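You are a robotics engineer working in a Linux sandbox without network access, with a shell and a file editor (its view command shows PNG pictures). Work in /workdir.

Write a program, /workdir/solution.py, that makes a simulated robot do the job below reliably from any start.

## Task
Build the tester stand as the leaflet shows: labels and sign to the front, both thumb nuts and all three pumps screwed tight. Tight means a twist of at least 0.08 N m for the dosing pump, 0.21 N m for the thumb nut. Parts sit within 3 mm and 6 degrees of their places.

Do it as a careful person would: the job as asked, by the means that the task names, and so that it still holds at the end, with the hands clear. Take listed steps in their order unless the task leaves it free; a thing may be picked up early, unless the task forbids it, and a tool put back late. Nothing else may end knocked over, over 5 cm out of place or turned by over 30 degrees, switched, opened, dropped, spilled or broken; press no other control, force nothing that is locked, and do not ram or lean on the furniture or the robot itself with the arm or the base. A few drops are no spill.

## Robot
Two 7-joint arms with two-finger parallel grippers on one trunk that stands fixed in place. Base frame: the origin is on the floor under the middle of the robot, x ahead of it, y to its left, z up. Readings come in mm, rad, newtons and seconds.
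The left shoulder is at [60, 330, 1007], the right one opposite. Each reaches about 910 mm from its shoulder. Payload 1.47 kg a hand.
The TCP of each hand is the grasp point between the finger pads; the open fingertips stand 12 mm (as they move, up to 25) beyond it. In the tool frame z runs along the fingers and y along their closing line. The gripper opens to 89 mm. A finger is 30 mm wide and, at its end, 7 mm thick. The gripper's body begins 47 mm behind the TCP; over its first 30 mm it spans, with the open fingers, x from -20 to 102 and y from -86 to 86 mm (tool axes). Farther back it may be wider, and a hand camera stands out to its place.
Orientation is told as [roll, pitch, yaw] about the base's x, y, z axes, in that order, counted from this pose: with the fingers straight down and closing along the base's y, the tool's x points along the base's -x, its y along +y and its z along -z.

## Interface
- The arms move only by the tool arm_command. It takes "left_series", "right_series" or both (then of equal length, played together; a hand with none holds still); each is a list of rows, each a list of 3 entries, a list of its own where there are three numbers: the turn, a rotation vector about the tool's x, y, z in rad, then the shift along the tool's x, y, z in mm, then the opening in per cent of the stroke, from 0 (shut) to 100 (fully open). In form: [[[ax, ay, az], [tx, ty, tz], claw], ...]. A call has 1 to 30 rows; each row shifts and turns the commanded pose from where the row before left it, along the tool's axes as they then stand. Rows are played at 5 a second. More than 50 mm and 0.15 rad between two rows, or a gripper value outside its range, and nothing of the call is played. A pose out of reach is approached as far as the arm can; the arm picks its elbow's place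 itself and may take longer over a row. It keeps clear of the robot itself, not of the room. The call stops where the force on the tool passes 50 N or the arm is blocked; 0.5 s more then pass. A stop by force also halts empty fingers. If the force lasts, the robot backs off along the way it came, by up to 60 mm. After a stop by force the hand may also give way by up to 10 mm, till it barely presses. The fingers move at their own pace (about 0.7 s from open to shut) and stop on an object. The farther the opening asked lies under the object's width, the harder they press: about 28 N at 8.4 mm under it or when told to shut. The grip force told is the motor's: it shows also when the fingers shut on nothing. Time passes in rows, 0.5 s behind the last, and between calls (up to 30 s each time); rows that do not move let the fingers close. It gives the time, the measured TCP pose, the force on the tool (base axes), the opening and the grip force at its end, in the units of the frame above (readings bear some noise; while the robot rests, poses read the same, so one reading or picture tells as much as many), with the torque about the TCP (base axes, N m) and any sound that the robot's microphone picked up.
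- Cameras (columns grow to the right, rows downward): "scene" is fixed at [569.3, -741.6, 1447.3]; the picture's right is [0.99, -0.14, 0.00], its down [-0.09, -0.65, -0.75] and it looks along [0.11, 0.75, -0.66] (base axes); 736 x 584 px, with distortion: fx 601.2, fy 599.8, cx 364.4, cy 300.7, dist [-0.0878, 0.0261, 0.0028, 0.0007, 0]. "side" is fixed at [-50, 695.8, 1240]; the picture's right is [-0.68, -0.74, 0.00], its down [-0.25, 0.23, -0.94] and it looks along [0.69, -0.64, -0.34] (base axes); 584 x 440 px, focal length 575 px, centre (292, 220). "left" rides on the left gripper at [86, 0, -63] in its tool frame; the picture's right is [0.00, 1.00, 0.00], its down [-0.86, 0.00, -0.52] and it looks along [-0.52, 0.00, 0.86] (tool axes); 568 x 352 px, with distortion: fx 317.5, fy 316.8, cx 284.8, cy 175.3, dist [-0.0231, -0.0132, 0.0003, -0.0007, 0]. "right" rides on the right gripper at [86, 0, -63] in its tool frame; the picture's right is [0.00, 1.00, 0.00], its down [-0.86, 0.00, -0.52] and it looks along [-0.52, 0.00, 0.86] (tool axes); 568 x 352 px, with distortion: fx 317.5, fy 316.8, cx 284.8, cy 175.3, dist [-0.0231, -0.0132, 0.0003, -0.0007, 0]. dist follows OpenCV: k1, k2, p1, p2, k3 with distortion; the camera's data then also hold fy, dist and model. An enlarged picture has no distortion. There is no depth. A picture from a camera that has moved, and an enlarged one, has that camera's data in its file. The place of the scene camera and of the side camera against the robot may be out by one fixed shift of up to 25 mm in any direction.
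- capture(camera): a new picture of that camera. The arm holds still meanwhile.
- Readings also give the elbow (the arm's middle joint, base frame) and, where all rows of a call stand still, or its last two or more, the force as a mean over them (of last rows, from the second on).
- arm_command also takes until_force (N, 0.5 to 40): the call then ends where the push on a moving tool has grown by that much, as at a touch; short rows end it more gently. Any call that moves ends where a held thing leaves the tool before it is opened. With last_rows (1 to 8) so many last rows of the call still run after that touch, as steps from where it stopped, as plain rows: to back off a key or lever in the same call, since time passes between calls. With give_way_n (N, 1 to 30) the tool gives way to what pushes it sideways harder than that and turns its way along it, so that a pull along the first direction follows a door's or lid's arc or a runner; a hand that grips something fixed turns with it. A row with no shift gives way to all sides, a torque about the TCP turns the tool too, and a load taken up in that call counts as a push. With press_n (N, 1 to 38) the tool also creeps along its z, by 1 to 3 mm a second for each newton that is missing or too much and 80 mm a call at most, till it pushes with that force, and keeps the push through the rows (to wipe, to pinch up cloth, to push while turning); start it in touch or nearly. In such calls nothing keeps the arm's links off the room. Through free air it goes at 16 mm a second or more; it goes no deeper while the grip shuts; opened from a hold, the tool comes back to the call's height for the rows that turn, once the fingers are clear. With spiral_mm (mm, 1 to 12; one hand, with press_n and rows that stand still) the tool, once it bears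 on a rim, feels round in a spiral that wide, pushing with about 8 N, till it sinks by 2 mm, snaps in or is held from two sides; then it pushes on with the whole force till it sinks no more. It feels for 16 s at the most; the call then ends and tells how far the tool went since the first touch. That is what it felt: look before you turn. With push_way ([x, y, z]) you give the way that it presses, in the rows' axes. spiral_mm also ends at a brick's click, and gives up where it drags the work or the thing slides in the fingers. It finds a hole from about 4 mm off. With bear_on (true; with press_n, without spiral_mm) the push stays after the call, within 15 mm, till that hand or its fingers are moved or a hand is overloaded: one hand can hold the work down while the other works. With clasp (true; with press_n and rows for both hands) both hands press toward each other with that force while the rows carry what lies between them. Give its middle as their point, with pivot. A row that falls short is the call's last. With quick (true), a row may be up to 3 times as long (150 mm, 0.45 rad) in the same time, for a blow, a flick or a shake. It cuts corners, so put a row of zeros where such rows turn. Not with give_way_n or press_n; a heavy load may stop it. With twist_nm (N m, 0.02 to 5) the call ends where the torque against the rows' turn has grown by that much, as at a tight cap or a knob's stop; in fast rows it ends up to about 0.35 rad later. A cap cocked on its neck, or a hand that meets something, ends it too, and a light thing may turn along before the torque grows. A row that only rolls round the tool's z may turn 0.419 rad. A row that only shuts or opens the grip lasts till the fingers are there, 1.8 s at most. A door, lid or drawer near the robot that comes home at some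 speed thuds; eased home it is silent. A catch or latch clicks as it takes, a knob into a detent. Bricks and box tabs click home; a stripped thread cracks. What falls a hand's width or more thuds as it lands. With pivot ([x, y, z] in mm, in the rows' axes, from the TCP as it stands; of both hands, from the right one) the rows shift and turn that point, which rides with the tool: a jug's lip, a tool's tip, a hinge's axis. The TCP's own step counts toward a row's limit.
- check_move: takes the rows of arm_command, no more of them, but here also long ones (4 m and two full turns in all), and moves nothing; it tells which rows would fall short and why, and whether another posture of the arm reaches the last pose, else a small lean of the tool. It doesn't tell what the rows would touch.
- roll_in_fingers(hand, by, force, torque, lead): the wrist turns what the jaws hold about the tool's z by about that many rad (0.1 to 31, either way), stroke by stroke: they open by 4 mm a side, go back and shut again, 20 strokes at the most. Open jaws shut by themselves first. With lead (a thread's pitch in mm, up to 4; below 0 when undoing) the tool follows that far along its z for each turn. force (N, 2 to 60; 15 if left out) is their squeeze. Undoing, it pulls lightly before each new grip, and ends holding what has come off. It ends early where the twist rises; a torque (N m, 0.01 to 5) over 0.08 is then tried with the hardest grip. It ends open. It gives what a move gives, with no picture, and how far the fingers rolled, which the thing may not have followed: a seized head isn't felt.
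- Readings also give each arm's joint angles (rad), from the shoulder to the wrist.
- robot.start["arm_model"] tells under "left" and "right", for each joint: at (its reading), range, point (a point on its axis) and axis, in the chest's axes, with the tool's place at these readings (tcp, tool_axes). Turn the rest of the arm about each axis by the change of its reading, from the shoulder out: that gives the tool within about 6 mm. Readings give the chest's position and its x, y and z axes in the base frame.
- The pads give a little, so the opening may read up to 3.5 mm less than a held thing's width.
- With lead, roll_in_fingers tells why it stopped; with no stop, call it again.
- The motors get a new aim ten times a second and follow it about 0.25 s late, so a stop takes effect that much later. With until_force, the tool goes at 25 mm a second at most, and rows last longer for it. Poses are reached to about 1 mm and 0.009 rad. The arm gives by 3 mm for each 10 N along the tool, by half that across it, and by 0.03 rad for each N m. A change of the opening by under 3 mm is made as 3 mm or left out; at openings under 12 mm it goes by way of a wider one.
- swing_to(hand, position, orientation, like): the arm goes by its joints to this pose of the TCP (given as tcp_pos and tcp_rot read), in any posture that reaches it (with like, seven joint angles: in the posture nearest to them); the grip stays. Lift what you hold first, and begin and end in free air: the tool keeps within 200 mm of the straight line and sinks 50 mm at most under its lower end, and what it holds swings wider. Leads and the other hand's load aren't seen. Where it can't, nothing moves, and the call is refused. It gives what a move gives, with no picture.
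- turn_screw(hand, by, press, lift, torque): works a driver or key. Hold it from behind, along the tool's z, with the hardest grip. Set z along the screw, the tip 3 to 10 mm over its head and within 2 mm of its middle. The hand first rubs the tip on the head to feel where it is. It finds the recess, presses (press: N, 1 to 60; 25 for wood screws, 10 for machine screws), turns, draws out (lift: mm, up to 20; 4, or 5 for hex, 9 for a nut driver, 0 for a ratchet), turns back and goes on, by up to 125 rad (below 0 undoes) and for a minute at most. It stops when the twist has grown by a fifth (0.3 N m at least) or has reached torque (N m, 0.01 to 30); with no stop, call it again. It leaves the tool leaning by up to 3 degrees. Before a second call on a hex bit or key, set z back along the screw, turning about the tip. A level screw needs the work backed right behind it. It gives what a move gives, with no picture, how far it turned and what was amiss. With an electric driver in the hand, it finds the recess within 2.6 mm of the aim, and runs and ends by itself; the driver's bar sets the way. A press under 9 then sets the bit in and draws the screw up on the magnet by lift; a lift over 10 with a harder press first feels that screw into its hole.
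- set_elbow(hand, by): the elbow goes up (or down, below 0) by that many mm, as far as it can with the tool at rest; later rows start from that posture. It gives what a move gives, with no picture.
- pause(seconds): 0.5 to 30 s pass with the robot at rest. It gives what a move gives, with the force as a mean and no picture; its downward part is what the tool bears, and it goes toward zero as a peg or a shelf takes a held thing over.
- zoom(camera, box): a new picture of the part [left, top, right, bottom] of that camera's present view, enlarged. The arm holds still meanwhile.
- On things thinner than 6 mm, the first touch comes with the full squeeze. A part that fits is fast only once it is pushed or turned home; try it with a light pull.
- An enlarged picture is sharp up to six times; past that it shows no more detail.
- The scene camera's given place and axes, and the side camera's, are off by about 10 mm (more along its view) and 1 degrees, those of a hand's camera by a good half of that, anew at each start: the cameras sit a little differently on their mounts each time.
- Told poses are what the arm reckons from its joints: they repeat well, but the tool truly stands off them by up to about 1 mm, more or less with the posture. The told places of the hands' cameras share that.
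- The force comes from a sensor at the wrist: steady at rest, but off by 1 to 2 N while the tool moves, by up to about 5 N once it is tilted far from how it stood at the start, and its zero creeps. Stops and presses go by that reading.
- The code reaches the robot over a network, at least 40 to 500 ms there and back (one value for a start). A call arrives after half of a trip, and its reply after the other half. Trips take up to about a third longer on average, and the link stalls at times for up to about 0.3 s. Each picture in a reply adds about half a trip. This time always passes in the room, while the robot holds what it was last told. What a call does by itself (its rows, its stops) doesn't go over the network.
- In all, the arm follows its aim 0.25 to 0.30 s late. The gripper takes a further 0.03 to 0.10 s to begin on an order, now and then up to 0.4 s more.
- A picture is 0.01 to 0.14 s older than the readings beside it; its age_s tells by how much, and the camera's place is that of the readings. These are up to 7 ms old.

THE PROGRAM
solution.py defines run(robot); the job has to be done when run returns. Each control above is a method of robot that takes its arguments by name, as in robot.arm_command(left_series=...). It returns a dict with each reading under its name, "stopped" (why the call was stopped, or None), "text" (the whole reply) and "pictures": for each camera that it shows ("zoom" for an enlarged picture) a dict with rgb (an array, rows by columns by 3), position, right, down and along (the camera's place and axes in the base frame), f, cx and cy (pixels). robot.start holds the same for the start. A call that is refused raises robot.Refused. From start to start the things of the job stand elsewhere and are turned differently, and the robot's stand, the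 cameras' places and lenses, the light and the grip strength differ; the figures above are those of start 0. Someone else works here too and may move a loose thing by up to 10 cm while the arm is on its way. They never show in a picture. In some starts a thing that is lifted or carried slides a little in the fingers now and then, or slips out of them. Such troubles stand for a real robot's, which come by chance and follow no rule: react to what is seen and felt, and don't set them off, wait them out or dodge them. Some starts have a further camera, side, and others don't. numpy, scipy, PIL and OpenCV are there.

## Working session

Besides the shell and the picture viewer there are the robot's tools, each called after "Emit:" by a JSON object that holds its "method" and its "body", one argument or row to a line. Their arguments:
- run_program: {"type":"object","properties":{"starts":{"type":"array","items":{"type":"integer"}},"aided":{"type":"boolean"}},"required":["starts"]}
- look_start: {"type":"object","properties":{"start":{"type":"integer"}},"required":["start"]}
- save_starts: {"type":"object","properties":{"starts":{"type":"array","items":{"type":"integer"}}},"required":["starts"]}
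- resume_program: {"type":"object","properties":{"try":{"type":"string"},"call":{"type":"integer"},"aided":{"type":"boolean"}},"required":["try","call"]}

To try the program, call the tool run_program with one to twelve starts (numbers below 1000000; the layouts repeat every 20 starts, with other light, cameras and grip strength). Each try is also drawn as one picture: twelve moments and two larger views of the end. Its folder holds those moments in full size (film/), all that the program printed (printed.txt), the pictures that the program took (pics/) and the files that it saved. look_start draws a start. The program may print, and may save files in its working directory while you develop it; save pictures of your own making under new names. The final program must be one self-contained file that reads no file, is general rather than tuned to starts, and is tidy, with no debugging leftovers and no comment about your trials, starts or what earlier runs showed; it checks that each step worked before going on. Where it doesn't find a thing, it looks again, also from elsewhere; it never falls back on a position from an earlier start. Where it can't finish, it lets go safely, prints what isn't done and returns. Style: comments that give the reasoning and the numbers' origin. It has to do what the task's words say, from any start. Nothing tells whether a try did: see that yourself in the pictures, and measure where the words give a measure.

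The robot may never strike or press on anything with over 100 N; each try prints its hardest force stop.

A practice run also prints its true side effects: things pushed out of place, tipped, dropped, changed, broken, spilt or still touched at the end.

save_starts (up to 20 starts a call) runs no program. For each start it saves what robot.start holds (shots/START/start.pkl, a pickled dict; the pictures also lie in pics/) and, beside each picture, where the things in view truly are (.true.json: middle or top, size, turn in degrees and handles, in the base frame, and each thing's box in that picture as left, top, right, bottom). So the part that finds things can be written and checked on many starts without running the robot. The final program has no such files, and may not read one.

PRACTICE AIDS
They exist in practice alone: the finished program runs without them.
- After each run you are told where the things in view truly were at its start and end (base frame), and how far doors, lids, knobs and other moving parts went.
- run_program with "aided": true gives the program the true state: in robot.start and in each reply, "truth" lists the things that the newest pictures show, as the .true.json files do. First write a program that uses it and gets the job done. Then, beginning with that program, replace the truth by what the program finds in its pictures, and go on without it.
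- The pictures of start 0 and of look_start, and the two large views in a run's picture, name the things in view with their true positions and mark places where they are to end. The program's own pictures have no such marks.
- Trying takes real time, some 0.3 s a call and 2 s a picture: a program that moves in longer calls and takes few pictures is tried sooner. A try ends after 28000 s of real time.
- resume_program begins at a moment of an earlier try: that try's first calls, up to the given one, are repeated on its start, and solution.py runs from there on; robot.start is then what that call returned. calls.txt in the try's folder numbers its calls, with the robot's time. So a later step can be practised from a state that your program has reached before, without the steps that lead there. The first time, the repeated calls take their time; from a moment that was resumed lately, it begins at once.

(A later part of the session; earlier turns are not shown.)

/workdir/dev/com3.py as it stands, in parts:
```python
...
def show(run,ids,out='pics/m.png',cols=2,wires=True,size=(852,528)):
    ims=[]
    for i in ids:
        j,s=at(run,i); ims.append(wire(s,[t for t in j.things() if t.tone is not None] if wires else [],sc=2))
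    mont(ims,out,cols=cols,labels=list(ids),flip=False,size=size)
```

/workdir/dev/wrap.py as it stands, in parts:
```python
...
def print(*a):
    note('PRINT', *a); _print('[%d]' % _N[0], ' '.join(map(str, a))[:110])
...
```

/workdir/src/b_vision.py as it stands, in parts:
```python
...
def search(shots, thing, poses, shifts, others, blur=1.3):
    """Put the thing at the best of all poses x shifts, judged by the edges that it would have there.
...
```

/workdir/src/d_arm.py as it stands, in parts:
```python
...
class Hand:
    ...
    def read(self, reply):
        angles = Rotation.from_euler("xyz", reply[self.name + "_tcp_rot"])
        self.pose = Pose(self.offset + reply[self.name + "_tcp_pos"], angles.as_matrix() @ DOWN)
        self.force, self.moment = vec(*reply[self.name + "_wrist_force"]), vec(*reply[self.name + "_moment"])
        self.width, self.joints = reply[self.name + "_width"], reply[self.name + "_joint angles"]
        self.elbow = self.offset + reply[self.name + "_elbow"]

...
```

```bash
cd /workdir; cat src/f_scene.py
```

```text
# --------------------------------------------------------------------------------------------
# The bench: what stands where, how the hands get about, and where they look
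# --------------------------------------------------------------------------------------------

MARGIN = 15.0           # kept from everything on free paths; the arm strays by a few mm at speed
FRONT = 500.0           # the bench's front edge
BENCH = 740.0           # the bench's height as a first guess; the survey measures it under the base


def hand_solids(width):
    """The gripper with its camera and wrist, in the tool's frame, measured on pictures of it."""
    half, tip = width / 2, tip_reach(width)
    span = max(60, half + 42)
    solids = [Box((-20, 20), (-span, span), (-78, -40)), Box((20, 102), (-25, 25), (-100, -47)),
              Box((-53, 53), (-60, 60), (-150, -78)), Rod(0, 0, 55, (-250, -150))]
    for s in (1, -1):
        for low, high, thickness in ((0, 6, 9), (6, 40, 16), (40, 50, 27), (50, 64, 40)):
            solids.append(Box((-15, 15), (s * half, s * (half + thickness)), (tip - high, tip - low)))
    return solids


@functools.lru_cache(maxsize=None)
def hand_points(width):
    """Points on the hand: close on the fingers' ends, which pass walls of 3.5 mm, wider apart elsewhere."""
    return np.concatenate([surface([s], 3.2 if s.hi[2] > 0 else 9.0) for s in hand_solids(width)])


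class Scene:
    def __init__(self, robot):
        self.hands = [Hand(robot, "left"), Hand(robot, "right")]
        self.bench = BENCH
        self.base, self.tray, self.plate, self.sign = Base(), Tray(), Plate(), Sign()
        self.bottles = {"yellow": Bottle("yellow", yellow), "green": Bottle("green", green),
                        "orange": Bottle("orange", orange)}
        self.nuts = [Nut("thumb nut") for _ in STUDS]
        self.pumps = [Pump("dosing pump") for _ in POCKETS]
        # In the order in which they are looked for: a large part hides a small one of its colour.
        self.parts = [self.sign, *self.bottles.values(), self.plate, self.tray, *self.pumps, *self.nuts]
        self.fixtures, self.parked = [], set()

    def things(self):
        return [p for p in [self.base] + self.parts if p.pose is not None and not p.lost] + self.fixtures

    def stand(self):
        return [self.base] + [p for p in self.parts if p.holder is self.base and not p.lost]

    def other(self, hand):
        return self.hands[hand is self.hands[0]]

    # Keeping clear

    def obstacles(self, hand, but=None):
        """What a hand may run into. The far end of the bench isn't surveyed, so it counts as taken."""
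        room = [Box((FRONT - 20, 1500), (-1000, 1000), (self.bench - 40, self.bench)), Box((890, 1500), (-1000, 1000), (0, 1500))]
        things = [t for t in self.things() if t.holder is not hand and t is not but] + [Thing("room", room, pose=Pose())]
        other = self.other(hand)
        if other in self.parked or other.load not in (None, but):       # else it will go aside first
            forearm = other.pose(-WRIST * EZ) - other.elbow
            axes = turn(unit(np.cross(EZ, forearm)) * math.acos(unit(forearm)[2]))
            things += [Thing("other hand", hand_solids(other.width), pose=other.pose),
                       Thing("other arm", [Rod(0, 0, 75, (0, np.linalg.norm(forearm) + 50))], pose=Pose(other.elbow, axes))]
        return things

    def clearances(self, hand, poses, opening, but=None, loaded=True):
        """For each pose, the gap between the hand with its load and all else, up to a little over the margin."""
        cloud = hand_points(round(opening))
        if hand.load and loaded:
            cloud = np.concatenate([cloud, hand.load.pose(surface(hand.load.solids, 6.0))])
        points = np.array([pose(cloud) for pose in poses])
        gaps = np.full(len(poses), MARGIN + 5)
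        lows, highs = points.min(1), points.max(1)
        for thing in self.obstacles(hand, but):
            corners = thing.place()(thing.corners)
            low, high = corners.min(0) - MARGIN - 5, corners.max(0) + MARGIN + 5
            for i in np.flatnonzero(((highs > low) & (lows < high)).all(1)):
                near = points[i][((points[i] > low) & (points[i] < high)).all(1)]
                if len(near):
                    gaps[i] = min(gaps[i], thing.distance(near).min())
        return gaps

    def route(self, hand, goal):
        """Poses to go through to a goal: the cheapest way that keeps the margin, over things or before them."""
        start, opening = hand.pose, hand.width if hand.load else max(hand.width, hand.opening)

        def cost(way):
            """Its length. With a load that counts the more, the farther this would fall and the nearer the edge it is."""
            points = np.array([pose(hand.foot()) for pose in (start,) + way])
            x, _, z = (points[1:] + points[:-1]).T / 2
            # A thing that falls over ends up to its own height and some 60 mm away.
            risk = (z - self.bench) / 50 + np.maximum(FRONT + 60 + hand.load.hi[2] - x, 0) / 25 if hand.load else 0 * x
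            return np.linalg.norm(np.diff(points, axis=0), axis=1) @ (1 + risk)

        ways = [(goal,)]
        for rise in (0, 25, 55, 100, 160):
            top = max(start.p[2], goal.p[2]) + rise
            for lane in (900, 650, 610, 570, 480):
                out, before = (Pose((min(p.p[0], lane), p.p[1], top), p.R) for p in (start, goal))
                ways.append((out, before, goal))
                if hand.load and not rise:      # away from the edge first, or low along the lane and up only before the goal
                    for first in (out, out.shifted(EX * np.clip(before.p[0] - out.p[0], 0, 70))):
                        ways += [(first, before, goal)]
                        ways += [(first.up(-h), before.up(-h), before, goal) for h in np.arange(top - start.p[2], 20, -25)]
        ends = self.clearances(hand, [start, hand.eased(goal)], opening)
        best, best_way = -MARGIN / 2, None
        for way in sorted(ways, key=cost):
            poses = [p for a, b in zip((start,) + way, way) for p in hand.line(a, b, 18.0, 9.0)]
            if not all(hand.reaches(p) for p in poses[1:]):
                continue
            # The ends may lie closer to things than the margin; it is asked for by degrees from there.
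            needed = np.full(len(poses), MARGIN)
            for end, gap in zip((start, goal), ends):
                away = np.array([np.linalg.norm(p.p - end.p) + angle_between(p, end) for p in poses])
                needed = np.minimum(needed, gap - 1 + 0.2 * away)
            spare = (self.clearances(hand, poses, opening) - needed).min()
            if spare > best:
                best, best_way = spare, way
            if spare >= 0:
                break
        if best_way is None:
            raise Trouble("the %s hand has no clear way" % hand.name)
        return best_way

    def travel(self, hand, goal):
        """Bring a hand to a pose on a clear way. The other one, if it is empty, goes aside first."""
        if not self.other(hand).load:
            self.park(self.other(hand))
        if not hand.load and (hand.flipped or max(abs(hand.joints[0]), abs(hand.joints[2])) > 1.9):
            self.park(hand)
        tight = self.clearances(hand, [hand.eased(goal)], hand.width if hand.load else hand.opening)[0] < MARGIN / 2
        for first in (True, False):
            self.parked.discard(hand)
            try:
                return hand.move(*self.route(hand, goal), step=12.0 if tight else 30.0 if hand.load else 45.0)
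            except Trouble as trouble:
                if not (first and hand.flipped and SHORT_OF in str(trouble)):
                    raise
                self.park(hand)

    def park(self, hand):
        """To the hand's own side, before the bench and above the tallest part.

        The first and third joint wind up against each other when the upper arm passes the vertical,
        till one is at its end. Here there is room to unwind them, and to bring a flipped wrist back.
        """
        if hand not in self.parked:
            rest = Pose(hand.shoulder + vec(420, 70 * hand.side, 15), hand_axes(180))
            hand.move(*self.route(hand, Pose(rest.p, hand.pose.R) if hand.flipped else rest), step=45.0)
            if hand.flipped or abs(hand.joints[2]) > 1.0 or angle_between(hand.pose, rest) > 5:
                hand.swing(rest)
            self.parked.add(hand)

    # Looking

    def view(self, target, yaw, slope, distance):
        """A list of one shot of a point from about this direction; empty if no free hand gets there."""
        hands = sorted((h for h in self.hands if not h.load), key=lambda h: np.linalg.norm(h.shoulder - target) + 150 * (h in self.parked))
        for off in (0, 15, -15, 30, -30):
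            for hand in hands:
                pose = hand.viewpoint(target, yaw + off, slope, distance)
                if hand.manages(pose, 0.0, EZ) and self.clearances(hand, [pose], STROKE)[0] > MARGIN:
                    hand.opening = STROKE
                    try:
                        self.travel(hand, pose)
                    except Trouble:
                        continue
                    return [hand.look()]
        return []

    def survey(self):
        """Find the base, calibrate both hand cameras on it, and find the parts.

        Nothing is known yet, so these views are all from above the height of the tallest part.
        """
        shots = []
        for hand in self.hands:
            pose = hand.viewpoint(vec(630, 290 * hand.side, BENCH + 50), 12 * hand.side, 44, 380)
            hand.swing(pose)
            hand.move(pose)
            shots.append(hand.look())
        for hand in self.hands:
            side = hand.side
            hand.move(hand.viewpoint(vec(690, 0, BENCH + 30), 0, 33, 300))
            views = [hand.look()]
            find_fingers(hand, [s for s in shots + views if s.hand is hand])
            if self.base.pose is None:
                found = candidates(views, self.base, [Pose((0, 0, BENCH))], [], BENCH)
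                if not found:
                    raise Trouble("the base is not in the middle of the bench")
                self.base.pose = found[0][1]
            for point, yaw, slope in (((-15, 0, 30), 150, 14), ((-10, 20 * side, 30), -100, 33)):
                hand.move(hand.viewpoint(self.base.pose(point), yaw * side, slope, 260))
                views.append(hand.look())
            first = self.base.pose
            if calibrate(hand, views, self.base, []) < SURE:
                raise Trouble("the base does not look as it should")
            if hand is self.hands[1]:
                # The arms may differ by 4 mm on where the base is. All places are kept as the first one has them.
                hand.rebase(first.p - self.base.pose.p, shots + views)
                self.base.pose = first
            hand.move(hand.pose.shifted(vec(-60, 0, 60)), hand.viewpoint(vec(640, 290 * side, BENCH + 50), 100 * side, 25, 330))
            shots += [views[1], hand.look()]
            self.park(hand)
        self.bench = self.base.pose.p[2]
        for part in self.parts:
            part.pose = find(shots, part, self.things(), self.bench)
            part.lost = part.pose is None
        for part in self.parts:
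            if part.lost:
                self.locate(part)
        self.set_fixtures()
        for bottle in self.bottles.values():
            self.read_label(bottle, shots)

    def set_fixtures(self):
        """The plate's rest, the sign's holder and the pumps' rack lie under the parts that come in them."""
        for part in self.parts:
            part.home = part.pose
        row = sorted((pump.pose.p for pump in self.pumps), key=lambda p: p[1])
        along = row[-1] - row[0]
        rack = Pose(np.mean(row, 0), rz(math.degrees(math.atan2(-along[0], along[1]))))
        self.fixtures = [
            Thing("rest", [Box((-27, 27), (-122, 122), (-16, -12)), Box((-24, 24), (100, 108), (-12, 0)),
                           Box((-24, 24), (-108, -100), (-12, 0))], pose=self.plate.pose),
            Thing("holder", [Box((-12, 12), (-90, 90), (-6, 22)), Box((-12, 12), (-100, 100), (-6, 0))], pose=self.sign.pose),
            Thing("rack", [Box((-20, 20), (-100, 100), (-92, 0)), Box((-20, 20), (-116, 116), (-92, -86))], pose=rack)]

    def locate(self, part):
        """Find a part anew, however it lies: round its last place, along the whole bench, then all that from other sides."""
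        spots = [vec(640, y, self.bench) for y in (-400, -200, 0, 200, 400)]
        if part.pose is not None:
            last = vec(*part.place()(part.middle)[:2], self.bench)
            spots = [last] + sorted(spots, key=lambda p: np.linalg.norm(p - last))
        part.holder, part.pose, part.lost = None, None, True
        if isinstance(part, Bottle):
            part.label.drawn = False
        # On the bench, on the base or another low thing, on top of the stand, or in its fixture.
        stances = [stance.up(self.bench + height) for height in (0, FLOOR, SHOULDER + 5) for stance in part.stances]
        stances += [Pose((0, 0, self.bench + part.fixture))] * (part.fixture > 0)
        rounds = ((0, 35, 380), (100, 25, 350)), ((-50, 40, 300), (160, 15, 300)), ((30, 60, 300), (-90, 30, 300))
        for sides, spot in itertools.product(rounds, spots):
            side, others, tried = 1 if spot[1] > 0 else -1, self.things(), []
            shots = [shot for yaw, slope, distance in sides for shot in self.view(spot, yaw * side, slope, distance)]
            for _, rough in candidates(shots, part, stances, others, self.bench) if shots else []:
                known = any(np.linalg.norm(rough(part.middle) - middle) < 60 for middle in tried)
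                if len(tried) == 3 or known or overlap(part, rough, others) > 0.4:
                    continue
                tried.append(rough(part.middle))
                rough = find_fallen(shots, part, rough, others, self.bench)
                if rough is None:
                    continue
                # From afar, neither its height nor which way up it lies is sure.
                part.pose, part.lost = rough, False
                distance = 170 + 0.4 * np.linalg.norm(part.hi - part.lo)
                closer = [shot for yaw in (60, -60, 170) for shot in self.view(rough(part.middle), yaw, 35, distance)]
                part.pose = find_fallen(closer + shots[:3 - len(closer)], part, rough, others, self.bench)
                part.lost = part.pose is None
                if not part.lost:
                    if isinstance(part, Bottle):
                        self.read_label(part, closer)
                    return
        part.pose = None
        raise Hopeless("the %s is nowhere to be seen" % part.name)

    def read_label(self, bottle, shots):
        """Turn a bottle's model to its label, looking at one side after another till that is seen."""
        bottle.label.drawn = False
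        sides = [bottle.pose.R @ rz(90 * k) @ EX for k in range(4)]
        for yaw in sorted((math.degrees(math.atan2(y, x)) for x, y, _ in sides), key=abs) + [None]:
            if face_label(shots, bottle, self.things(), self.bench):
                bottle.label.drawn = True
                return
            if yaw is not None:
                closer = self.view(bottle.pose((0, 0, 50)), yaw, 45, 240)
                if closer:
                    home_in(closer, bottle, bottle.pose, np.linspace(-12, 12, 7), self.things())
                shots = shots + closer
        raise Trouble("the label of the %s can't be seen" % bottle.name)
```

```bash
cd /workdir; cat src/d_arm.py
```

```text
# --------------------------------------------------------------------------------------------
# One arm
# --------------------------------------------------------------------------------------------

STROKE = 88.8           # full opening, as it reads
WRIST = 247.0           # from the TCP back to the sixth joint's axis (arm model)
WRIST_OFFSET = 76.0     # from that axis sideways to the seventh joint's (arm model)
REACH = 646.0           # upper arm plus forearm are 648.7 in the arm model; the elbow must not go straight
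NEAREST = 180.0         # nor may it fold up fully
ROLL_LIMIT = 168.0      # the last joint ends at 175 degrees
SHORT_OF = "it fell short of its pose"


class Trouble(Exception):
    """A step did not go as it should. The message says what was seen or felt."""


class Hopeless(Exception):
    """Trouble that another try will not mend."""


class Hand:
    """An arm with its gripper and camera. Moves are given as poses and sent as rows from the measured pose."""

    def __init__(self, robot, name):
        self.robot, self.name, self.side = robot, name, 1 if name == "left" else -1
        self.shoulder = vec(*robot.start["chest position"]) + vec(60, 330 * self.side, 0)
        self.offset = np.zeros(3)       # added to the told place, so that both arms agree on where things are
        self.read(robot.start)
        self.opening, self.load = STROKE, None
        self.idle = 0.0                 # what the torque about the vertical read before the last grip: its zero creeps
        picture = robot.start["pictures"][name]
        axes = np.array([picture["right"], picture["down"], picture["along"]], float).T
        self.mount = self.pose.inv @ Pose(picture["position"], Rotation.from_matrix(axes).as_matrix())

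    def read(self, reply):
        angles = Rotation.from_euler("xyz", reply[self.name + "_tcp_rot"])
        self.pose = Pose(self.offset + reply[self.name + "_tcp_pos"], angles.as_matrix() @ DOWN)
        self.force, self.moment = vec(*reply[self.name + "_wrist_force"]), vec(*reply[self.name + "_moment"])
        self.width, self.joints = reply[self.name + "_width"], reply[self.name + "_joint angles"]
        self.elbow = self.offset + reply[self.name + "_elbow"]

    def rebase(self, shift, shots):
        """Shift all that this arm has told and will tell about its place."""
        self.offset, self.shoulder, self.pose = self.offset + shift, self.shoulder + shift, self.pose.shifted(shift)
        for shot in shots:
            shot.tool = shot.tool.shifted(shift * (shot.hand is self))

    def look(self):
        return Shot(self.robot.capture(camera=self.name)["pictures"][self.name], self)

    # Reach. The shoulder's three joints meet in a point, so all depends on the way from there to the wrist.

    def to_wrist(self, pose):
        """That way, in the tool's axes."""
        return pose.R.T @ (pose.p - self.shoulder) - WRIST * EZ

    def stretch(self, pose):
        """How far apart the shoulder and the forearm's end have to be."""
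        x, y, z = self.to_wrist(pose)
        return math.hypot(z, math.hypot(x, y) - WRIST_OFFSET)

    def roll(self, pose):
        """The last joint's angle in degrees: 0 with the camera on the side away from the shoulder."""
        x, y, _ = self.to_wrist(pose)
        roll = math.degrees(math.atan2(y, x))
        if pose is self.pose:       # near the joint's ends only its reading tells which end it is
            roll += 360 * round((self.side * math.degrees(self.joints[6]) - roll) / 360)
        return roll

    @property
    def flipped(self):
        """Whether the wrist has bent over to its other side, where `roll` and `stretch` don't hold."""
        return self.joints[5] < 0

    def reaches(self, pose):
        return NEAREST <= self.stretch(pose) <= REACH + 0.5 and abs(self.roll(pose)) <= ROLL_LIMIT

    def foot(self):
        """The point that has to keep to its path, in the tool's frame: the load's foot, or the fingertips."""
        return self.load.pose(self.load.foot) if self.load else EZ * tip_reach(self.width)

    def eased(self, pose, about=None):
        """The pose, tipped toward the shoulder by as little as it takes to come within reach (30 degrees at most).

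        It tips about a point in the tool's frame, the foot if none is given.
        """
        if self.stretch(pose) <= REACH:
            return pose
        about, axis = pose(self.foot() if about is None else about), unit(np.cross(pose(-WRIST * EZ) - self.shoulder, EZ))
        low, high, best = 0.0, math.radians(30), pose
        for _ in range(9):
            tip = turn(axis * (low + high) / 2)
            tipped = Pose(about + tip @ (pose.p - about), tip @ pose.R)
            if self.stretch(tipped) <= REACH:
                high, best = (low + high) / 2, tipped
            else:
                low = (low + high) / 2
        return best

    def manages(self, pose, play, about):
        """Whether the arm comes to a pose with the tool tipped by no more than `play` degrees."""
        eased = self.eased(pose, about)
        return self.reaches(eased) and angle_between(pose, eased) <= play

    # Moves

    def line(self, start, goal, step, angle):
        """Eased poses along a straight line. They turn about the vertical the way that the last joint allows."""
        _, _, qz, qw = Rotation.from_matrix(goal.R @ start.R.T).as_quat()
        twist = 2 * math.degrees(math.atan2(qz, qw))
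        twist += 360 * round((self.roll(goal) - self.roll(start) - twist) / 360)
        rest = turn_of(start.R.T @ rz(-twist) @ goal.R)
        n = max(np.linalg.norm(goal.p - start.p) / step, math.hypot(twist, math.degrees(np.linalg.norm(rest))) / angle)
        shares = np.linspace(0, 1, max(1, math.ceil(n)) + 1)[1:]
        return [self.eased(Pose(start.p + (goal.p - start.p) * t, rz(twist * t) @ start.R @ turn(rest * t)))
                for t in shares]

    def play(self, poses, **options):
        """Send poses as rows, 30 to a call. Gives the reason if the arm stopped."""
        claw, rows = 100 * min(max(self.opening / STROKE, 0), 1), []
        for a, b in zip([self.pose] + poses, poses):
            spin, shift = turn_of(a.R.T @ b.R), a.R.T @ (b.p - a.p)
            limit = 0.41 if np.abs(spin[:2]).max() < 1e-6 else 0.148        # of a row, as is the 50 mm
            n = max(1, math.ceil(max(np.linalg.norm(spin) / limit, np.linalg.norm(shift) / 49)))
            rows += [[(spin / n).tolist(), (turn(-spin * k / n) @ shift / n).tolist(), claw] for k in range(n)]
        for first in range(0, len(rows), 30):
            reply = self.robot.arm_command(**{self.name + "_series": rows[first:first + 30]}, **options)
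            self.read(reply)
            if reply["stopped"] or "out of reach" in reply["text"]:
                return reply["stopped"] or SHORT_OF
        return None

    def go(self, *goals, step=40.0, angle=7.5, **options):
        """Go through poses. A row that stands still at each lets the arm, which lags by 0.3 s, get there."""
        poses = []
        for a, b in zip((self.pose,) + goals, goals):
            poses += self.line(a, b, step, angle)
            poses += poses[-1:]
        return self.play(poses, **options)

    def move(self, *goals, **pace):
        """Go where nothing should be in the way."""
        stopped = self.go(*goals, **pace)
        if stopped:
            raise Trouble("the %s hand stopped: %s" % (self.name, stopped))

    def settle(self, goal, tolerance=0.6):
        """Go to a pose. Friction in the joints leaves about 0.5 mm by chance, so a miss is tried again.

        A miss of over 2.5 mm means that something is in the way, and trying again would press on it.
        """
        goal, point = self.eased(goal), self.foot()
        self.move(goal, step=15.0)
        for _ in range(3):
            if not tolerance < np.linalg.norm(goal(point) - self.pose(point)) < 2.5:
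                break
            self.move(goal)

    def feel(self, goal, force=4.0):
        """Go to a pose gently; True if something is in the way.

        The force reading wavers in motion and ends some moves in free air, so a touch counts only if a
        second, slower try from 2 mm back ends at the same place.
        """
        way, last, step = unit(goal.p - self.pose.p), None, 4.0
        for _ in range(8):
            stopped = self.go(goal, step=step, until_force=force)
            if not stopped:
                return False
            if "as was asked" not in stopped:
                raise Trouble("the %s hand stopped: %s" % (self.name, stopped))
            if last is not None and (self.pose.p - last) @ way < 1.0:
                break
            last, step = self.pose.p, 2.0
            self.move(self.pose.shifted(-2 * way))
        return True

    def press(self, force, **options):
        """Push straight down."""
        self.play([self.pose] * 3, press_n=force, push_way=(self.pose.R.T @ -EZ).tolist(), **options)

    def twist(self, degrees, pace, wait=0, **options):
        """Turn the tool clockwise about its own axis, `pace` degrees to a row, after `wait` rows that stand still."""
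        n = max(1, math.ceil(abs(degrees) / pace))
        return self.play([self.pose @ Pose(R=rz(degrees * k / n)) for k in [0] * wait + [*range(1, n + 1), n]], **options)

    def check_load(self):
        """Give the load up for lost if nothing keeps the fingers apart any more. If it has only slid, they hold on."""
        if self.load:
            self.play([self.pose] * 2)
            if self.width < max(self.opening, 0) + 1.2:
                part, self.load = self.load, None
                part.pose, part.holder, part.lost = part.place(), None, True

    def set_opening(self, opening):
        self.opening = opening
        self.play([self.pose])

    def swing(self, goal):
        """Go to a pose by the joints, into the posture with the elbow up in which `roll` and `stretch` hold."""
        x, y, _ = goal.p - self.shoulder
        like = [-self.side * math.atan2(y, x), 0.2, 0.0, 1.6, 0.0, 1.3, self.side * math.radians(self.roll(goal))]
        angles = Rotation.from_matrix(goal.R @ DOWN).as_euler("xyz")
        try:
            self.read(self.robot.swing_to(hand=self.name, position=(goal.p - self.offset).tolist(),
                                          orientation=angles.tolist(), like=like))
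        except self.robot.Refused as refusal:
            raise Trouble("the %s arm can't swing there: %s" % (self.name, refusal))

    def viewpoint(self, target, yaw, slope, distance):
        """The tool pose from which the camera looks at a point, `slope` degrees off straight down."""
        axes = hand_axes(yaw, slope - 31)       # the camera is tipped 31 degrees toward the fingers
        return Pose(target - axes @ (self.mount.p + distance * self.mount.R[:, 2]), axes)
```

```bash
cd /workdir; cat src/c_parts.py
```

```text
# --------------------------------------------------------------------------------------------
# The parts. Sizes (mm) are measured on the kit. A model has its origin in the middle of the
# face that it stands on; in the finished stand all models have x to the back and z up.
# --------------------------------------------------------------------------------------------

# Tones are logarithms, so that a change of light or a colour cast shifts the bench's tone and a
# part's by the same amount. The 10 grey levels that are added keep the grain of dark areas small.

def ratio(rgb, over, under):
    return np.log((rgb[..., over] + 10) / (rgb[..., under] + 10))


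def dark(rgb):
    return -np.log(rgb.mean(-1) + 10)


def white(rgb):
    return np.log(rgb[..., 2] + 10)


def cool(rgb):
    return ratio(rgb, 2, 0)


def bluish(rgb):
    return ratio(rgb, 2, 1)


def green(rgb):
    return ratio(rgb, 1, 0)


def orange(rgb):
    return ratio(rgb, 0, 1)


def yellow(rgb):
    return ratio(rgb, 1, 2) - 2 * np.maximum(np.abs(ratio(rgb, 0, 1) - 0.2) - 0.25, 0)


def tip_reach(width):
    """How far the fingertips stand beyond the TCP. They swing on links of 55 mm: 12 open, 24 shut."""
    return 12 + math.sqrt(55 ** 2 - (35.5 - (88.8 - width) / 2) ** 2) - math.sqrt(55 ** 2 - 35.5 ** 2)


def dip(lean):
    """How far the lower corner of a leaning fingertip, 30 mm wide, lies under its middle."""
    return 15 * math.sin(math.radians(abs(lean)))


def finger_solids(width):
    """Pads, fingers, their backs and the knuckles, in the tool's frame."""
    tip, solids = tip_reach(width), []
    for s in (1, -1):
        y = width / 2 + 0.17
        solids += [Box((-15.6, 13), (s * y, s * (y + 2)), (tip - 36, tip - 1.3)),
                   Box((-15, 15), (s * (y + 2), s * (y + 6.9)), (tip - 38, tip - 2.5)),
                   Box((-10, 10), (s * (y + 3), s * (y + 12)), (tip - 60, tip - 7), drawn=False),
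                   Box((-17, 17), (s * (y + 2), s * (y + 20)), (tip - 75, tip - 36), drawn=False)]
    return solids


def walls(x, y, half_x, half_y, top, foot=12.0, thickness=3.5):
    """The four walls round a pocket."""
    xs, ys, zs = (x - half_x, x + half_x), (y - half_y, y + half_y), (foot, top)
    long = (ys[0] - thickness, ys[1] + thickness)
    return [Box((xs[0] - thickness, xs[0]), long, zs, 0.6), Box((xs[1], xs[1] + thickness), long, zs, 0.6),
            Box(xs, (ys[0] - thickness, ys[0]), zs, 0.6), Box(xs, (ys[1], ys[1] + thickness), zs, 0.6)]


RECESS, ROW, SLOT = -41.2, 10.0, 57.1       # x of the base's recess, its row of pockets and posts, its slot
POCKETS = {"yellow": 72.0, "green": 0.0, "orange": -72.0}     # their y, in the leaflet's order of colours
STUDS = (-126.0, 126.0)
FLOOR, SHOULDER, STUD_TOP = 14.0, 96.0, 123.0       # heights of the pockets' floors, the plate's seat, the studs
NECK_TOP = 104.0        # a bottle's height


class Part(Thing):
    """A part of the kit, with what it takes to find and to handle it."""

    contrast = (0.0, 9.0)   # how far (from, to) its colour lies above the bench's in its tone
    period = 360            # degrees after which its outline repeats
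    fixture = 0.0           # height above the bench at which it is laid out
    width = 0.0             # what the opening reads while it is held
    depth = 0.0             # how far it sinks into its seat, or into the fixture that it comes in
    rim = 6.0               # height above its seat of the lowest rim that it may catch on
    play = 0.5              # degrees that it may lean while it sits there
    foot = (0, 0, 0)        # the point that enters the seat first
    sway = 2.5              # degrees that it may turn in the fingers; one picture can't tell for a small round part
    misses = 0              # how often it has missed its seat
    lost = False            # it is not where its pose says
    home = None             # where it was laid out
    refit = 0               # steps (degrees) in which it can be put back into its fixture, if it can
    stances = [Pose()]      # how it may come to lie on a level top when it is dropped
    rests = [Pose()]        # how it may be put aside on the bench

    def __init__(self, *model, **options):
        super().__init__(*model, **options)
        self.body = surface([s for s in self.solids if s.own], 5.0)     # points all over what has its colour
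        self.centre = self.body.mean(0)     # of its weight
        self.holds = self.grips(), self.odd_grips()
        self.failures = collections.Counter()       # for each hand and grip, how often it has come to nothing

    @property
    def opening(self):
        """6 mm to either side: well over the cameras' error, and narrow enough between two bottles."""
        return self.width + 12

    def grip(self, tips, yaw, lean=0.0):
        """The tool's pose in the part's frame, from the point between the fingertips."""
        return Pose(tips, hand_axes(yaw, lean)) @ Pose((0, 0, -tip_reach(self.width)))

    def grips(self):
        """The usual grips, the best first."""
        return []

    def odd_grips(self):
        """Grips for when it lies so that none of those will do."""
        return []


class Thread(NamedTuple):
    """How a part is screwed on."""

    start: float        # mm above its seat at which the thread takes
    pitch: float
    tips: float         # mm above its seat at which the fingertips take it for each stroke
    facet: float        # degrees from its own yaw to where the pads lie flat on it
    symmetry: int       # degrees after which the fingers fit it again
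    lift: float         # mm that the open hand has to rise to turn back
    pace: float         # degrees to a row
    span: float         # degrees to a stroke at most
    snug: float         # N m that end a stroke: above the reading's wavering of 0.1
    enough: float       # N m that it has to hold: what the task asks, and 0.03 for the reading's error
    tight: float        # N m that it is brought to if the fingers don't slip first

    @property
    def length(self):
        """Degrees from where it takes to where it is tight."""
        return 360 * self.start / self.pitch


class Base(Part):
    contrast, period = (0.3, 9.0), 180

    def __init__(self):
        solids = [Box((-68, 68), (-145, 145), (3.3, 13.4), 1.0)]
        solids += walls(RECESS, 0, 18.7, 95.6, 20) + walls(SLOT, 0, 2.33, 80.2, 29.8)
        for y in POCKETS.values():
            solids += walls(ROW, y, 22.46, 22.46, 36)
        for y in STUDS:
            solids += [Rod(ROW, y, 7.8, (12, SHOULDER), drawn=False), Rod(ROW, y, 4, (SHOULDER, STUD_TOP), drawn=False)]
        super().__init__("base", solids, white, creases=True)


class Tray(Part):
    contrast, period, width, depth = (0.4, 9.0), 180, 2.7, 6.0

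    def __init__(self):
        super().__init__("drip tray", [Box((-18, 18), (-95, 95), (0, 18), 2.0)], dark)
        self.bulk = walls(0, 0, 15.5, 92.5, 18, 0, 2.5) + [Box((-18, 18), (-95, 95), (0, 2.5))]

    def shade(self, rgb):
        """Its own shadow is darker than its rim (about 65 grey levels), but keeps the bench's warm hue."""
        return dark(np.maximum(rgb, 75)) + 4 * cool(rgb)

    def grips(self):
        """By a long wall, with the tips just above the recess's rim: there is no room beside the tray.

        The grip is off the middle toward the camera, which then sees the tray's near end.
        """
        return [self.grip((x, y * side, 8 + dip(lean)), -90 * side, lean)
                for lean in (0, -15) for y in (32, 65) for x in (-17, 17) for side in (1, -1)]

    def odd_grips(self):
        return [self.grip((x, y, 6 + dip(lean)), yaw, lean)
                for y in (0, 32, -32, 65, -65) for lean in (0, -15, 15, -30) for x in (-17, 17) for yaw in (90, -90)]


class Bottle(Part):
    contrast, period, width, depth, rim = (0.55, 9.0), 90, 42.4, 22.0, 22.0
    rests = [Pose()] + [Pose((0, 0, 21.4), ry(90) @ rz(roll)) for roll in (0, 90, 180, 270)]
    stances = rests[:2]

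    def __init__(self, colour, tone):
        self.label = Box((-21.45, -21.4), (-16.9, 16.9), (25.6, 70.9), own=0, drawn=False)
        solids = [Box((-21.4, 21.4), (-21.4, 21.4), (0, 81.3), 2.8), Rod(0, 0, 10.45, (80, NECK_TOP)),
                  Rod(0, 0, 7.5, (NECK_TOP, NECK_TOP + 0.05), own=0, drawn=False), self.label]
        super().__init__(colour + " bottle", solids, tone)

    def grips(self):
        return [self.grip((0, 0, 58), yaw, lean) for lean in (-16, -28, 0) for yaw in (180, 90, 270, 0)]

    def odd_grips(self):
        """A hand that leans by half a right angle takes it lying and sets it down standing."""
        return [self.grip((0, 0, z), yaw, lean) for z in (50, 68, 32)
                for lean in (45, -45, 55, -55, 35, -35, 16, 70, -70, 90, -90, -115) for yaw in (180, 90, 270, 0)]


class Plate(Part):
    contrast, period, fixture, width, shiny = (0.13, 0.65), 180, 16.0, 48.1, True
    depth, rim, refit = STUD_TOP - SHOULDER, FLOOR + NECK_TOP - SHOULDER, 180

    def __init__(self):
        holes = [Rod(0, y, 12.7, (5, 5.05), own=0) for y in POCKETS.values()]
        holes += [Rod(0, y, 4.8, (5, 5.05), own=0) for y in STUDS]
        super().__init__("locking plate", [Box((-23.8, 23.8), (-139.9, 139.9), (0, 5), 0.3)] + holes, bluish)

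    def grips(self):
        """In the middle, the tips' lower corner 3 mm above the board of its rest."""
        return [self.grip((0, 0, -9 + dip(lean)), yaw, lean) for lean in (-12, -16, -20) for yaw in (90, -90)]

    def odd_grips(self):
        """Flat on the bench, the pads get less than 3 mm of its edges, and only with an upright hand."""
        tips = [(-7 + dip(lean), lean) for lean in (0, -12, 12, -24, 24, -36, 36, -50)] + [(-2, 0), (1.1, 0)]
        return [self.grip((0, side * y, z), yaw, lean) for y in (0, 35, 70, 105, 125) for side in (1, -1)[:1 + (y > 0)]
                for z, lean in tips for yaw in (90, -90)]


class Nut(Part):
    """Its thread takes with the hub down only."""

    contrast, period, width, depth, rim, sway, shiny = (0.45, 9.0), 0, 26.5, STUD_TOP - SHOULDER - 5, 14.0, 0.0, True
    thread = Thread(start=7.5, pitch=1.25, tips=6.5, facet=0.0, symmetry=45, lift=0.0, pace=20.0, span=360.0,
                    snug=0.2, enough=0.24, tight=0.3)
    flipped = Pose((0, 0, 17), rx(180))
    stances = [Pose(), flipped, Pose((0, 0, 13), ry(90))]
    # On its edge it has to be let go a little above the bench, as the fingers' corners stand out by 2 mm.
    rests = [Pose(), flipped] + [Pose((0, 0, 16.5), ry(90) @ rz(yaw)) for yaw in range(0, 360, 45)]

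    def __init__(self, name):
        solids = [Rod(0, 0, 13.76, (5.2, 17)), Rod(0, 0, 7.5, (0, 5.2)),
                  Rod(0, 0, 3.75, (17, 17.05), own=0), Rod(0, 0, 3.75, (-0.05, 0), own=0)]
        super().__init__(name, solids, yellow, step=2.0)

    def grips(self):
        return [self.grip((0, 0, 4.6), yaw) for yaw in (180, 150, 210, 120, 240, 90, 270, 60, 300, 30, 330)]

    def odd_grips(self):
        """From either end, with the pads' lower corner just short of its axis: they cover 6 mm of the rim there.

        At -55 degrees the hand can give it a quarter turn, so it is turned over in two moves.
        """
        def leaning(lean, short, height=2.2):
            return self.grip((np.sign(lean) * (15 * math.cos(math.radians(lean)) - short), 0, height + dip(lean)), 0, lean)

        grips = [end @ leaning(lean, short) for lean in (0, -15, 15, -30, 30, -55) for end, short in ((Pose(), 6), (self.flipped, 2))]
        grips += [self.grip((4 * np.sign(lean), 0, 11), 0, lean) for lean in (-90, 90, -110, 70)]      # across its axis
        grips += [end @ leaning(lean, 0, z) for lean in (0, -45) for end, z in ((Pose(), 9), (self.flipped, 4))]     # in a hollow
        return [Pose(R=rz(yaw)) @ grip for grip in grips for yaw in range(0, 360, 45)]


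class Pump(Part):
    """Its origin is under the collar; the nozzle points along -x."""

    contrast, fixture, refit, width, depth, sway, foot = (0.5, 9.0), 92.0, 45, 31.0, 83.0, 0.0, (0, 0, -78)
    # The collar has a rib every 15 degrees. Taken on the crests, it rolls off them in the fingers.
    thread = Thread(start=6.0, pitch=3.0, tips=5.0, facet=7.5, symmetry=180, lift=50.0, pace=11.0, span=200.0,
                    snug=0.11, enough=0.11, tight=0.15)
    stances = [Pose((0, 0, 15.5), ry(90) @ rz(roll)) for roll in (115, -115, 60, -60, 0)]
    rests = stances[:2]     # lying, the nozzle on the bench

    def __init__(self, name):
        solids = [Rod(0, 0, 15.5, (0, 16), 1.0), Rod(0, 0, 4.8, (15, 27.7)), Rod(0, 0, 11.7, (26.7, 38), 1.5),
                  Box((-28.4, 0), (-3.8, 3.8), (32, 38), 1.0),
                  Rod(0, 0, 5.5, (-18, 0), own=0, drawn=False), Rod(0, 0, 2, (-78, 0), own=0, drawn=False)]
        super().__init__(name, solids, dark, step=2.0)
        self.centre = vec(-1, 0, 10)        # the dip tube balances the head

    def grips(self):
        """By the collar, the nozzle between the fingers, the tips' lower corner 2.5 mm above the rack."""
        return [self.grip((0, 0, 2.5 + dip(lean)), yaw + self.thread.facet, lean)
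                for lean in (-6, -12, -18, -24) for yaw in (180, 0)]

    def odd_grips(self):
        """Aslant or across the collar, just past its axis, wherever the nozzle leaves room for the fingers."""
        grips = [self.grip((0, 0, 6), yaw, lean) @ Pose((0, 0, 2.5))
                 for lean in (45, -45, 55, -55, 35, 70, -70, 90, -90, -115, 0, -20, 20) for yaw in np.arange(0, 360, 7.5)]
        nozzle, fingers = self.solids[3], surface(finger_solids(self.width), 3.0)
        return [grip for grip in grips if nozzle.distance(grip(fingers)).min() > 1.0]


class Sign(Part):
    contrast, period, fixture, width, depth, play = (0.5, 9.0), 180, 6.0, 4.2, 22.0, 1.4
    foot = (0, -80, 0)      # the corner under the grip
    rests = []

    def __init__(self):
        super().__init__("sign", [Box((-2, 2), (-80, 80), (0, 190), 0.5)], bluish)

    def grips(self):
        """By the top edge. The hand leans along the edge, or the slot would be out of the arm's reach."""
        return [self.grip((0, -63, 166), 90, -50)]
```

```bash
cd /workdir; cat dev/com3.py; cat dev/T; cat dev/wrap.py; ls runs/067 | head -20
```

```text
exec(open('/workdir/dev/com2.py').read())
def note(*a): print(*a)
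class FakeRobot:
    start=pickle.load(open('/workdir/shots/0/start.pkl','rb'))
def setstate(job,st):
    H={h.name:h for h in job.hands}; H['base']=job.base; H[None]=None
    for h,(p,R,w,o,mp,mR,pk) in zip(job.hands,st['hands']):
        h.pose=Pose(p,R); h.width=w; h.opening=o; h.mount=Pose(mp,mR); h.load=None
    for q,(pose,who,lost,lab) in zip([job.base]+job.parts,st['parts']):
        q.pose=None if pose is None else Pose(*pose); q.holder=H[who]; q.lost=lost
        if lab is not None: q.label.drawn=lab
        if who in('left','right'): H[who].load=q
    job.bench=st['bench']
    for h,o in zip(job.hands,st.get('offs',[np.zeros(3)]*2)): h.shoulder=h.shoulder+o-h.offset; h.offset=o
    job.parked={h for h,x in zip(job.hands,st['hands']) if x[6]}
    if st['fix']:
        keep=[(q,q.pose) for q in job.parts]
        for q in job.parts: q.pose=Pose(np.random.rand(3))
        job.set_fixtures()
        for q,p in keep: q.pose=p
        for f,p in zip(job.fixtures,st['fix']): f.pose=Pose(*p)
        job.plate.home=job.fixtures[0].pose; job.sign.home=job.fixtures[1].pose
_C={}
def logof(run):
    if run not in _C:
        _C[run]=pickle.load(open(f'/workdir/runs/{run}/log.pkl','rb'))
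        for f in sorted(glob.glob(f'/workdir/runs/{run}/log[0-9]*.pkl')): _C[run][0].extend(pickle.load(open(f,'rb')))
    return _C[run]
def at(run,i):
    """job and shot at shot i"""
    L,CK=logof(run); n,hn,st,pic,tr=L[i]; job=Job(FakeRobot); setstate(job,st)
    if pic['rgb'].ndim<3: pic=dict(pic,rgb=cv2.imdecode(pic['rgb'],1))
    return job,Shot(pic,job.hands[hn=='right'])
def show(run,ids,out='pics/m.png',cols=2,wires=True,size=(852,528)):
    ims=[]
    for i in ids:
        j,s=at(run,i); ims.append(wire(s,[t for t in j.things() if t.tone is not None] if wires else [],sc=2))
    mont(ims,out,cols=cols,labels=list(ids),flip=False,size=size)
#!/bin/bash
# T RUN FROM TO : compact trace between calls
awk -v a=$2 -v b=$3 '/^[0-9]+ /{n=$1} n>=a && n<=b' /workdir/runs/$1/trace.txt | grep -v "# arc\|# align None\|# cand\|${NOREF:-# refine}" | sed 's/ q\[[^]]*\]//; s/ t=[0-9.]*//; s/arm_ //; s/ cpu [0-9.]*//; s/stopped in row/row/; s/the force on the tool changed by as much as was asked.*/touch/' | { [ -n "$4" ] && cat || sed 's/ M\[[^]]*\]//'; } | cut -c1-190


# ---- dev wrapper ----
import pickle, time, traceback, os
np.set_printoptions(precision=2, suppress=True, linewidth=220)
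_LOG, _TR, _JOB, _N = [], [], [], [0]
def note(*a):
    _TR.append('   # ' + ' '.join(str(x) for x in a))
def _state(job):
    who = lambda h: None if h is None else h.name
    return dict(parts=[(None if p.pose is None else (p.pose.p, p.pose.R), who(p.holder), p.lost, getattr(getattr(p, 'label', None), 'drawn', None)) for p in [job.base] + job.parts],
                fix=[(f.pose.p, f.pose.R) for f in job.fixtures], bench=job.bench,
                hands=[(h.pose.p, h.pose.R, h.width, h.opening, h.mount.p, h.mount.R, h in job.parked) for h in job.hands], offs=[h.offset for h in job.hands])
class _Spy:
    def __init__(s, r): s._r = r; s.start = r.start
    def __getattr__(s, name):
        f = getattr(s._r, name)
        if name == 'Refused': return f
        def call(**k):
            r = f(**k); _N[0] += 1
            hn = k.get('hand') or k.get('camera') or ('left' if 'left_series' in k else 'right')
            if hn not in ('left', 'right'): hn = 'left'
            rows = k.get(hn + '_series')
            line = '%d t=%.1f %s %s' % (_N[0], r.get('clock', 0), name[:4], hn[0])
            if name == 'capture':
                line += ' shot %d' % len(_LOG)
                _LOG.append((_N[0], hn, _state(_JOB[0]), dict(r["pictures"][hn], rgb=cv2.imencode('.png', r["pictures"][hn]['rgb'])[1]), r.get("truth")))
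            elif hn + '_tcp_pos' in r:
                P = Pose(r[hn + '_tcp_pos'], Rotation.from_euler('xyz', r[hn + '_tcp_rot']).as_matrix() @ DOWN)
                line += ' n=%d %s %s F%s M%s w=%.1f' % (len(rows or []), {a: b for a, b in k.items() if a in ('until_force', 'press_n', 'twist_nm', 'spiral_mm')} or '', P,
                    np.array(r[hn + '_wrist_force']), np.array(r[hn + '_moment']), r[hn + '_width'])
                line += ' q[%s]' % ' '.join('%.1f' % q for q in r[hn + '_joint angles'])
                if r['stopped']: line += ' STOP ' + r['stopped'][:110]
                line += ''.join(' | ' + l[:160] for l in r['text'].split('\n') if any(w in l for w in ('sound', 'out of reach', 'spiral', 'heard')))
            _TR.append(line)
            return r
        return call
def _traced(owner, name):
    f = owner[name] if isinstance(owner, dict) else getattr(owner, name)
    def g(*a, **k):
        t = time.process_time(); r = f(*a, **k)
        p = [x for x in a if isinstance(x, Part)]
        note(name, *[(x.name, x.pose) for x in p], r if not isinstance(r, float) else round(r, 2), 'cpu %.1f' % (time.process_time() - t), a[0].base.pose if name == 'align' else '')
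        return r
    owner.__setitem__(name, g) if isinstance(owner, dict) else setattr(owner, name, g)
for _n in ('refine', 'calibrate', 'face_label'): _traced(globals(), _n)
for _n in ('sight', 'align', 'arc'): _traced(Job, _n)
_init = Job.__init__
def _init2(self, robot):
    _init(self, robot); _JOB.append(self)
Job.__init__ = _init2
_persist = Job.persist
def _persist2(self, part, *a):
    note('==== STEP', part.name, 'call', _N[0]); _CK.append((_N[0], _state(self))); return _persist(self, part, *a)
Job.persist = _persist2
_CK, _LK = [], []
_locate0 = Scene.locate
def _locate1(self, part):
    note('==== LOCATE', len(_LK), part.name, 'call', _N[0], 'shot', len(_LOG)); _LK.append((_N[0], _state(self))); _locate0(self, part)
    note('found', part.name, part.pose, np.round(part.pose.R[:, 2], 1))
Scene.locate = _locate1
_print = print
def print(*a):
    note('PRINT', *a); _print('[%d]' % _N[0], ' '.join(map(str, a))[:110])
_run = run
def run(robot):
    t = time.time()
    try:
        _run(_Spy(robot))
    except Trouble as tr:
        note(traceback.format_exc()); _print("GAVE UP", tr)
    except Exception:
        note(traceback.format_exc()); _print(traceback.format_exc()[-500:])
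    finally:
        _CK.append((_N[0], _state(_JOB[0])))
        _print('calls', _N[0], 'shots', len(_LOG), 'wall %.0f' % (time.time() - t))
        open('trace.txt', 'w').write('\n'.join(_TR)); pickle.dump(([], _CK), open('log.pkl', 'wb')); pickle.dump(_LK, open('loc.pkl', 'wb'))
        for k in range(0, len(_LOG), 50): pickle.dump(_LOG[k:k + 50], open('log%02d.pkl' % (k // 50), 'wb'))ls: cannot access 'runs/067': No such file or directory
```

```bash
cd /workdir; ls runs | tail -30
```

```text
061_start0
061_start1
061_start2
061_start3
062_start0
062_start1
062_start2
062_start3
063_start132
063_start133
063_start134
063_start135
063_start136
063_start137
063_start138
063_start139
064_start0
064_start1
064_start2
064_start25
064_start3
064_start4
065_start1
066_start1
067_start20
067_start22
067_start24
067_start26
067_start27
067_start28
```

```bash
cd /workdir; grep -n "PRINT\|check \|found\|STEP" runs/067_start20/trace.txt | cut -c1-200 | tail -30; echo; dev/T 067_start27 150 158
```

```text
54:   # ==== STEP orange bottle call 24
78:   # check orange bottle False 1.0 0.5 (0.7, 0.1, 0.3; yaw 0.1, tilt 0.4)
80:   # ==== STEP yellow bottle call 39
107:   # check yellow bottle False 2.1 0.3 (1.6, 0.0, 0.1; yaw -0.1, tilt 0.5)
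109:   # ==== STEP green bottle call 57
138:   # check green bottle False 1.0 -0.3 (0.8, 0.2, -0.4; yaw 0.1, tilt 0.2)
140:   # ==== STEP locking plate call 77
169:   # check locking plate False 0.8 0.5 (0.7, -0.1, 0.4; yaw 0.2, tilt 0.1)
170:   # ==== STEP dosing pump call 97
185:   # PRINT trouble: the right hand stopped: HARNESS drop at [ 747. -345.  996.]
335:   # found dosing pump (598.0, -576.9, 759.2; yaw -81.5, tilt 78.6) [ 0.5  0.9 -0.2]
365:   # check dosing pump True 1.4 2.2 (1.2, 0.4, 2.1; yaw -0.1, tilt 0.4)
371:   # check dosing pump True 0.5 1.5 (-0.3, -0.1, 1.2; yaw 4.2, tilt 0.8)
377:   # check dosing pump True 1.5 2.3 (0.7, -0.9, 1.4; yaw 2.1, tilt 2.2)
378:   # PRINT trouble: the dosing pump is not in its seat
468:   # found dosing pump (715.0, -70.6, 863.4; yaw 24.1, tilt 3.3) [0.1 0.  1. ]
498:   # check dosing pump False 0.5 -0.6 (0.5, -0.1, -0.6; yaw 0.0, tilt 0.1)
511:   # ==== STEP dosing pump call 184
525:   # PRINT trouble: the right hand stopped: HARNESS drop at [ 723. -110. 1020.]
1237:   # PRINT Given up: harness wall time. Not done: dosing pump, dosing pump.

150 capt r shot 33
151 r n=30  (705.4, -110.3, 971.9; yaw 135.3, tilt 3.4) F[0. 0. 0.] w=88.7
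152 r n=11  (707.2, -127.3, 966.8; yaw 60.3, tilt 4.0) F[-0.2 -0.2 -0.1] w=88.7
153 capt r shot 34
154 r n=30  (701.5, -76.9, 965.9; yaw -75.0, tilt 3.6) F[-0.1 -0.2  0.1] w=88.7
155 r n=5  (702.1, -70.6, 965.7; yaw -45.0, tilt 3.7) F[ 0.  -0.1  0.2] w=88.7
156 capt r shot 35
   # found dosing pump (774.5, -88.6, 779.0; yaw -63.1, tilt 33.6) [-0.5  0.2  0.8]
   # drag right (755.6, -83.1, 839.9; yaw 180.0, tilt 20.0) [50.  0.  0.]
157 r n=20  (756.4, -86.6, 893.8; yaw -176.1, tilt 20.1) F[ 1.1 -1.4  2.8] w=0.0 STOP row 20 (right hand): the force on the tool passed its limit at 65 N (the readings are from after th
   # PRINT trouble: the right hand stopped: row 20 (right hand): the force on the tool passed its limit at 65 N (the readings are from after the stop); the commanded pose is now the measured
158 r n=1  (756.5, -86.1, 893.8; yaw -176.2, tilt 20.3) F[-0.2  0.1 -0.2] w=42.9
```

```bash
cd /workdir; sed -n 335,378p runs/067_start20/trace.txt | grep -v cand | cut -c1-170 | grep "shot\|plan\|check\|short"; cat > /tmp/a.py <<'E'
exec(open('/workdir/dev/com3.py').read())
import re
t=open('/workdir/runs/067_start20/trace.txt').read().split('\n')[335:378]
ids=[int(re.search(r'shot (\d+)',l).group(1)) for l in t if 'capt' in l]
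print(ids)
show('067_start20',ids[:1]+ids[-3:])
E
python3 /tmp/a.py
```

```text
   # plan dosing pump right grip (4.0, 15.1, 21.6; yaw -105.0, tilt 45.0) tool (609.3, -555.4, 770.2; yaw 62.3, tilt 56.4) to (710.4, -71.3, 854.1; yaw 60.1, tilt 0.0) (6
125 t=0.0 capt r shot 28
133 t=0.0 capt r shot 29
   # short dosing pump 0.0
144 t=0.0 capt r shot 30
   # check dosing pump True 1.4 2.2 (1.2, 0.4, 2.1; yaw -0.1, tilt 0.4)
147 t=0.0 capt r shot 31
   # check dosing pump True 0.5 1.5 (-0.3, -0.1, 1.2; yaw 4.2, tilt 0.8)
150 t=0.0 capt r shot 32
   # check dosing pump True 1.5 2.3 (0.7, -0.9, 1.4; yaw 2.1, tilt 2.2)
[28, 29, 30, 31, 32]
```

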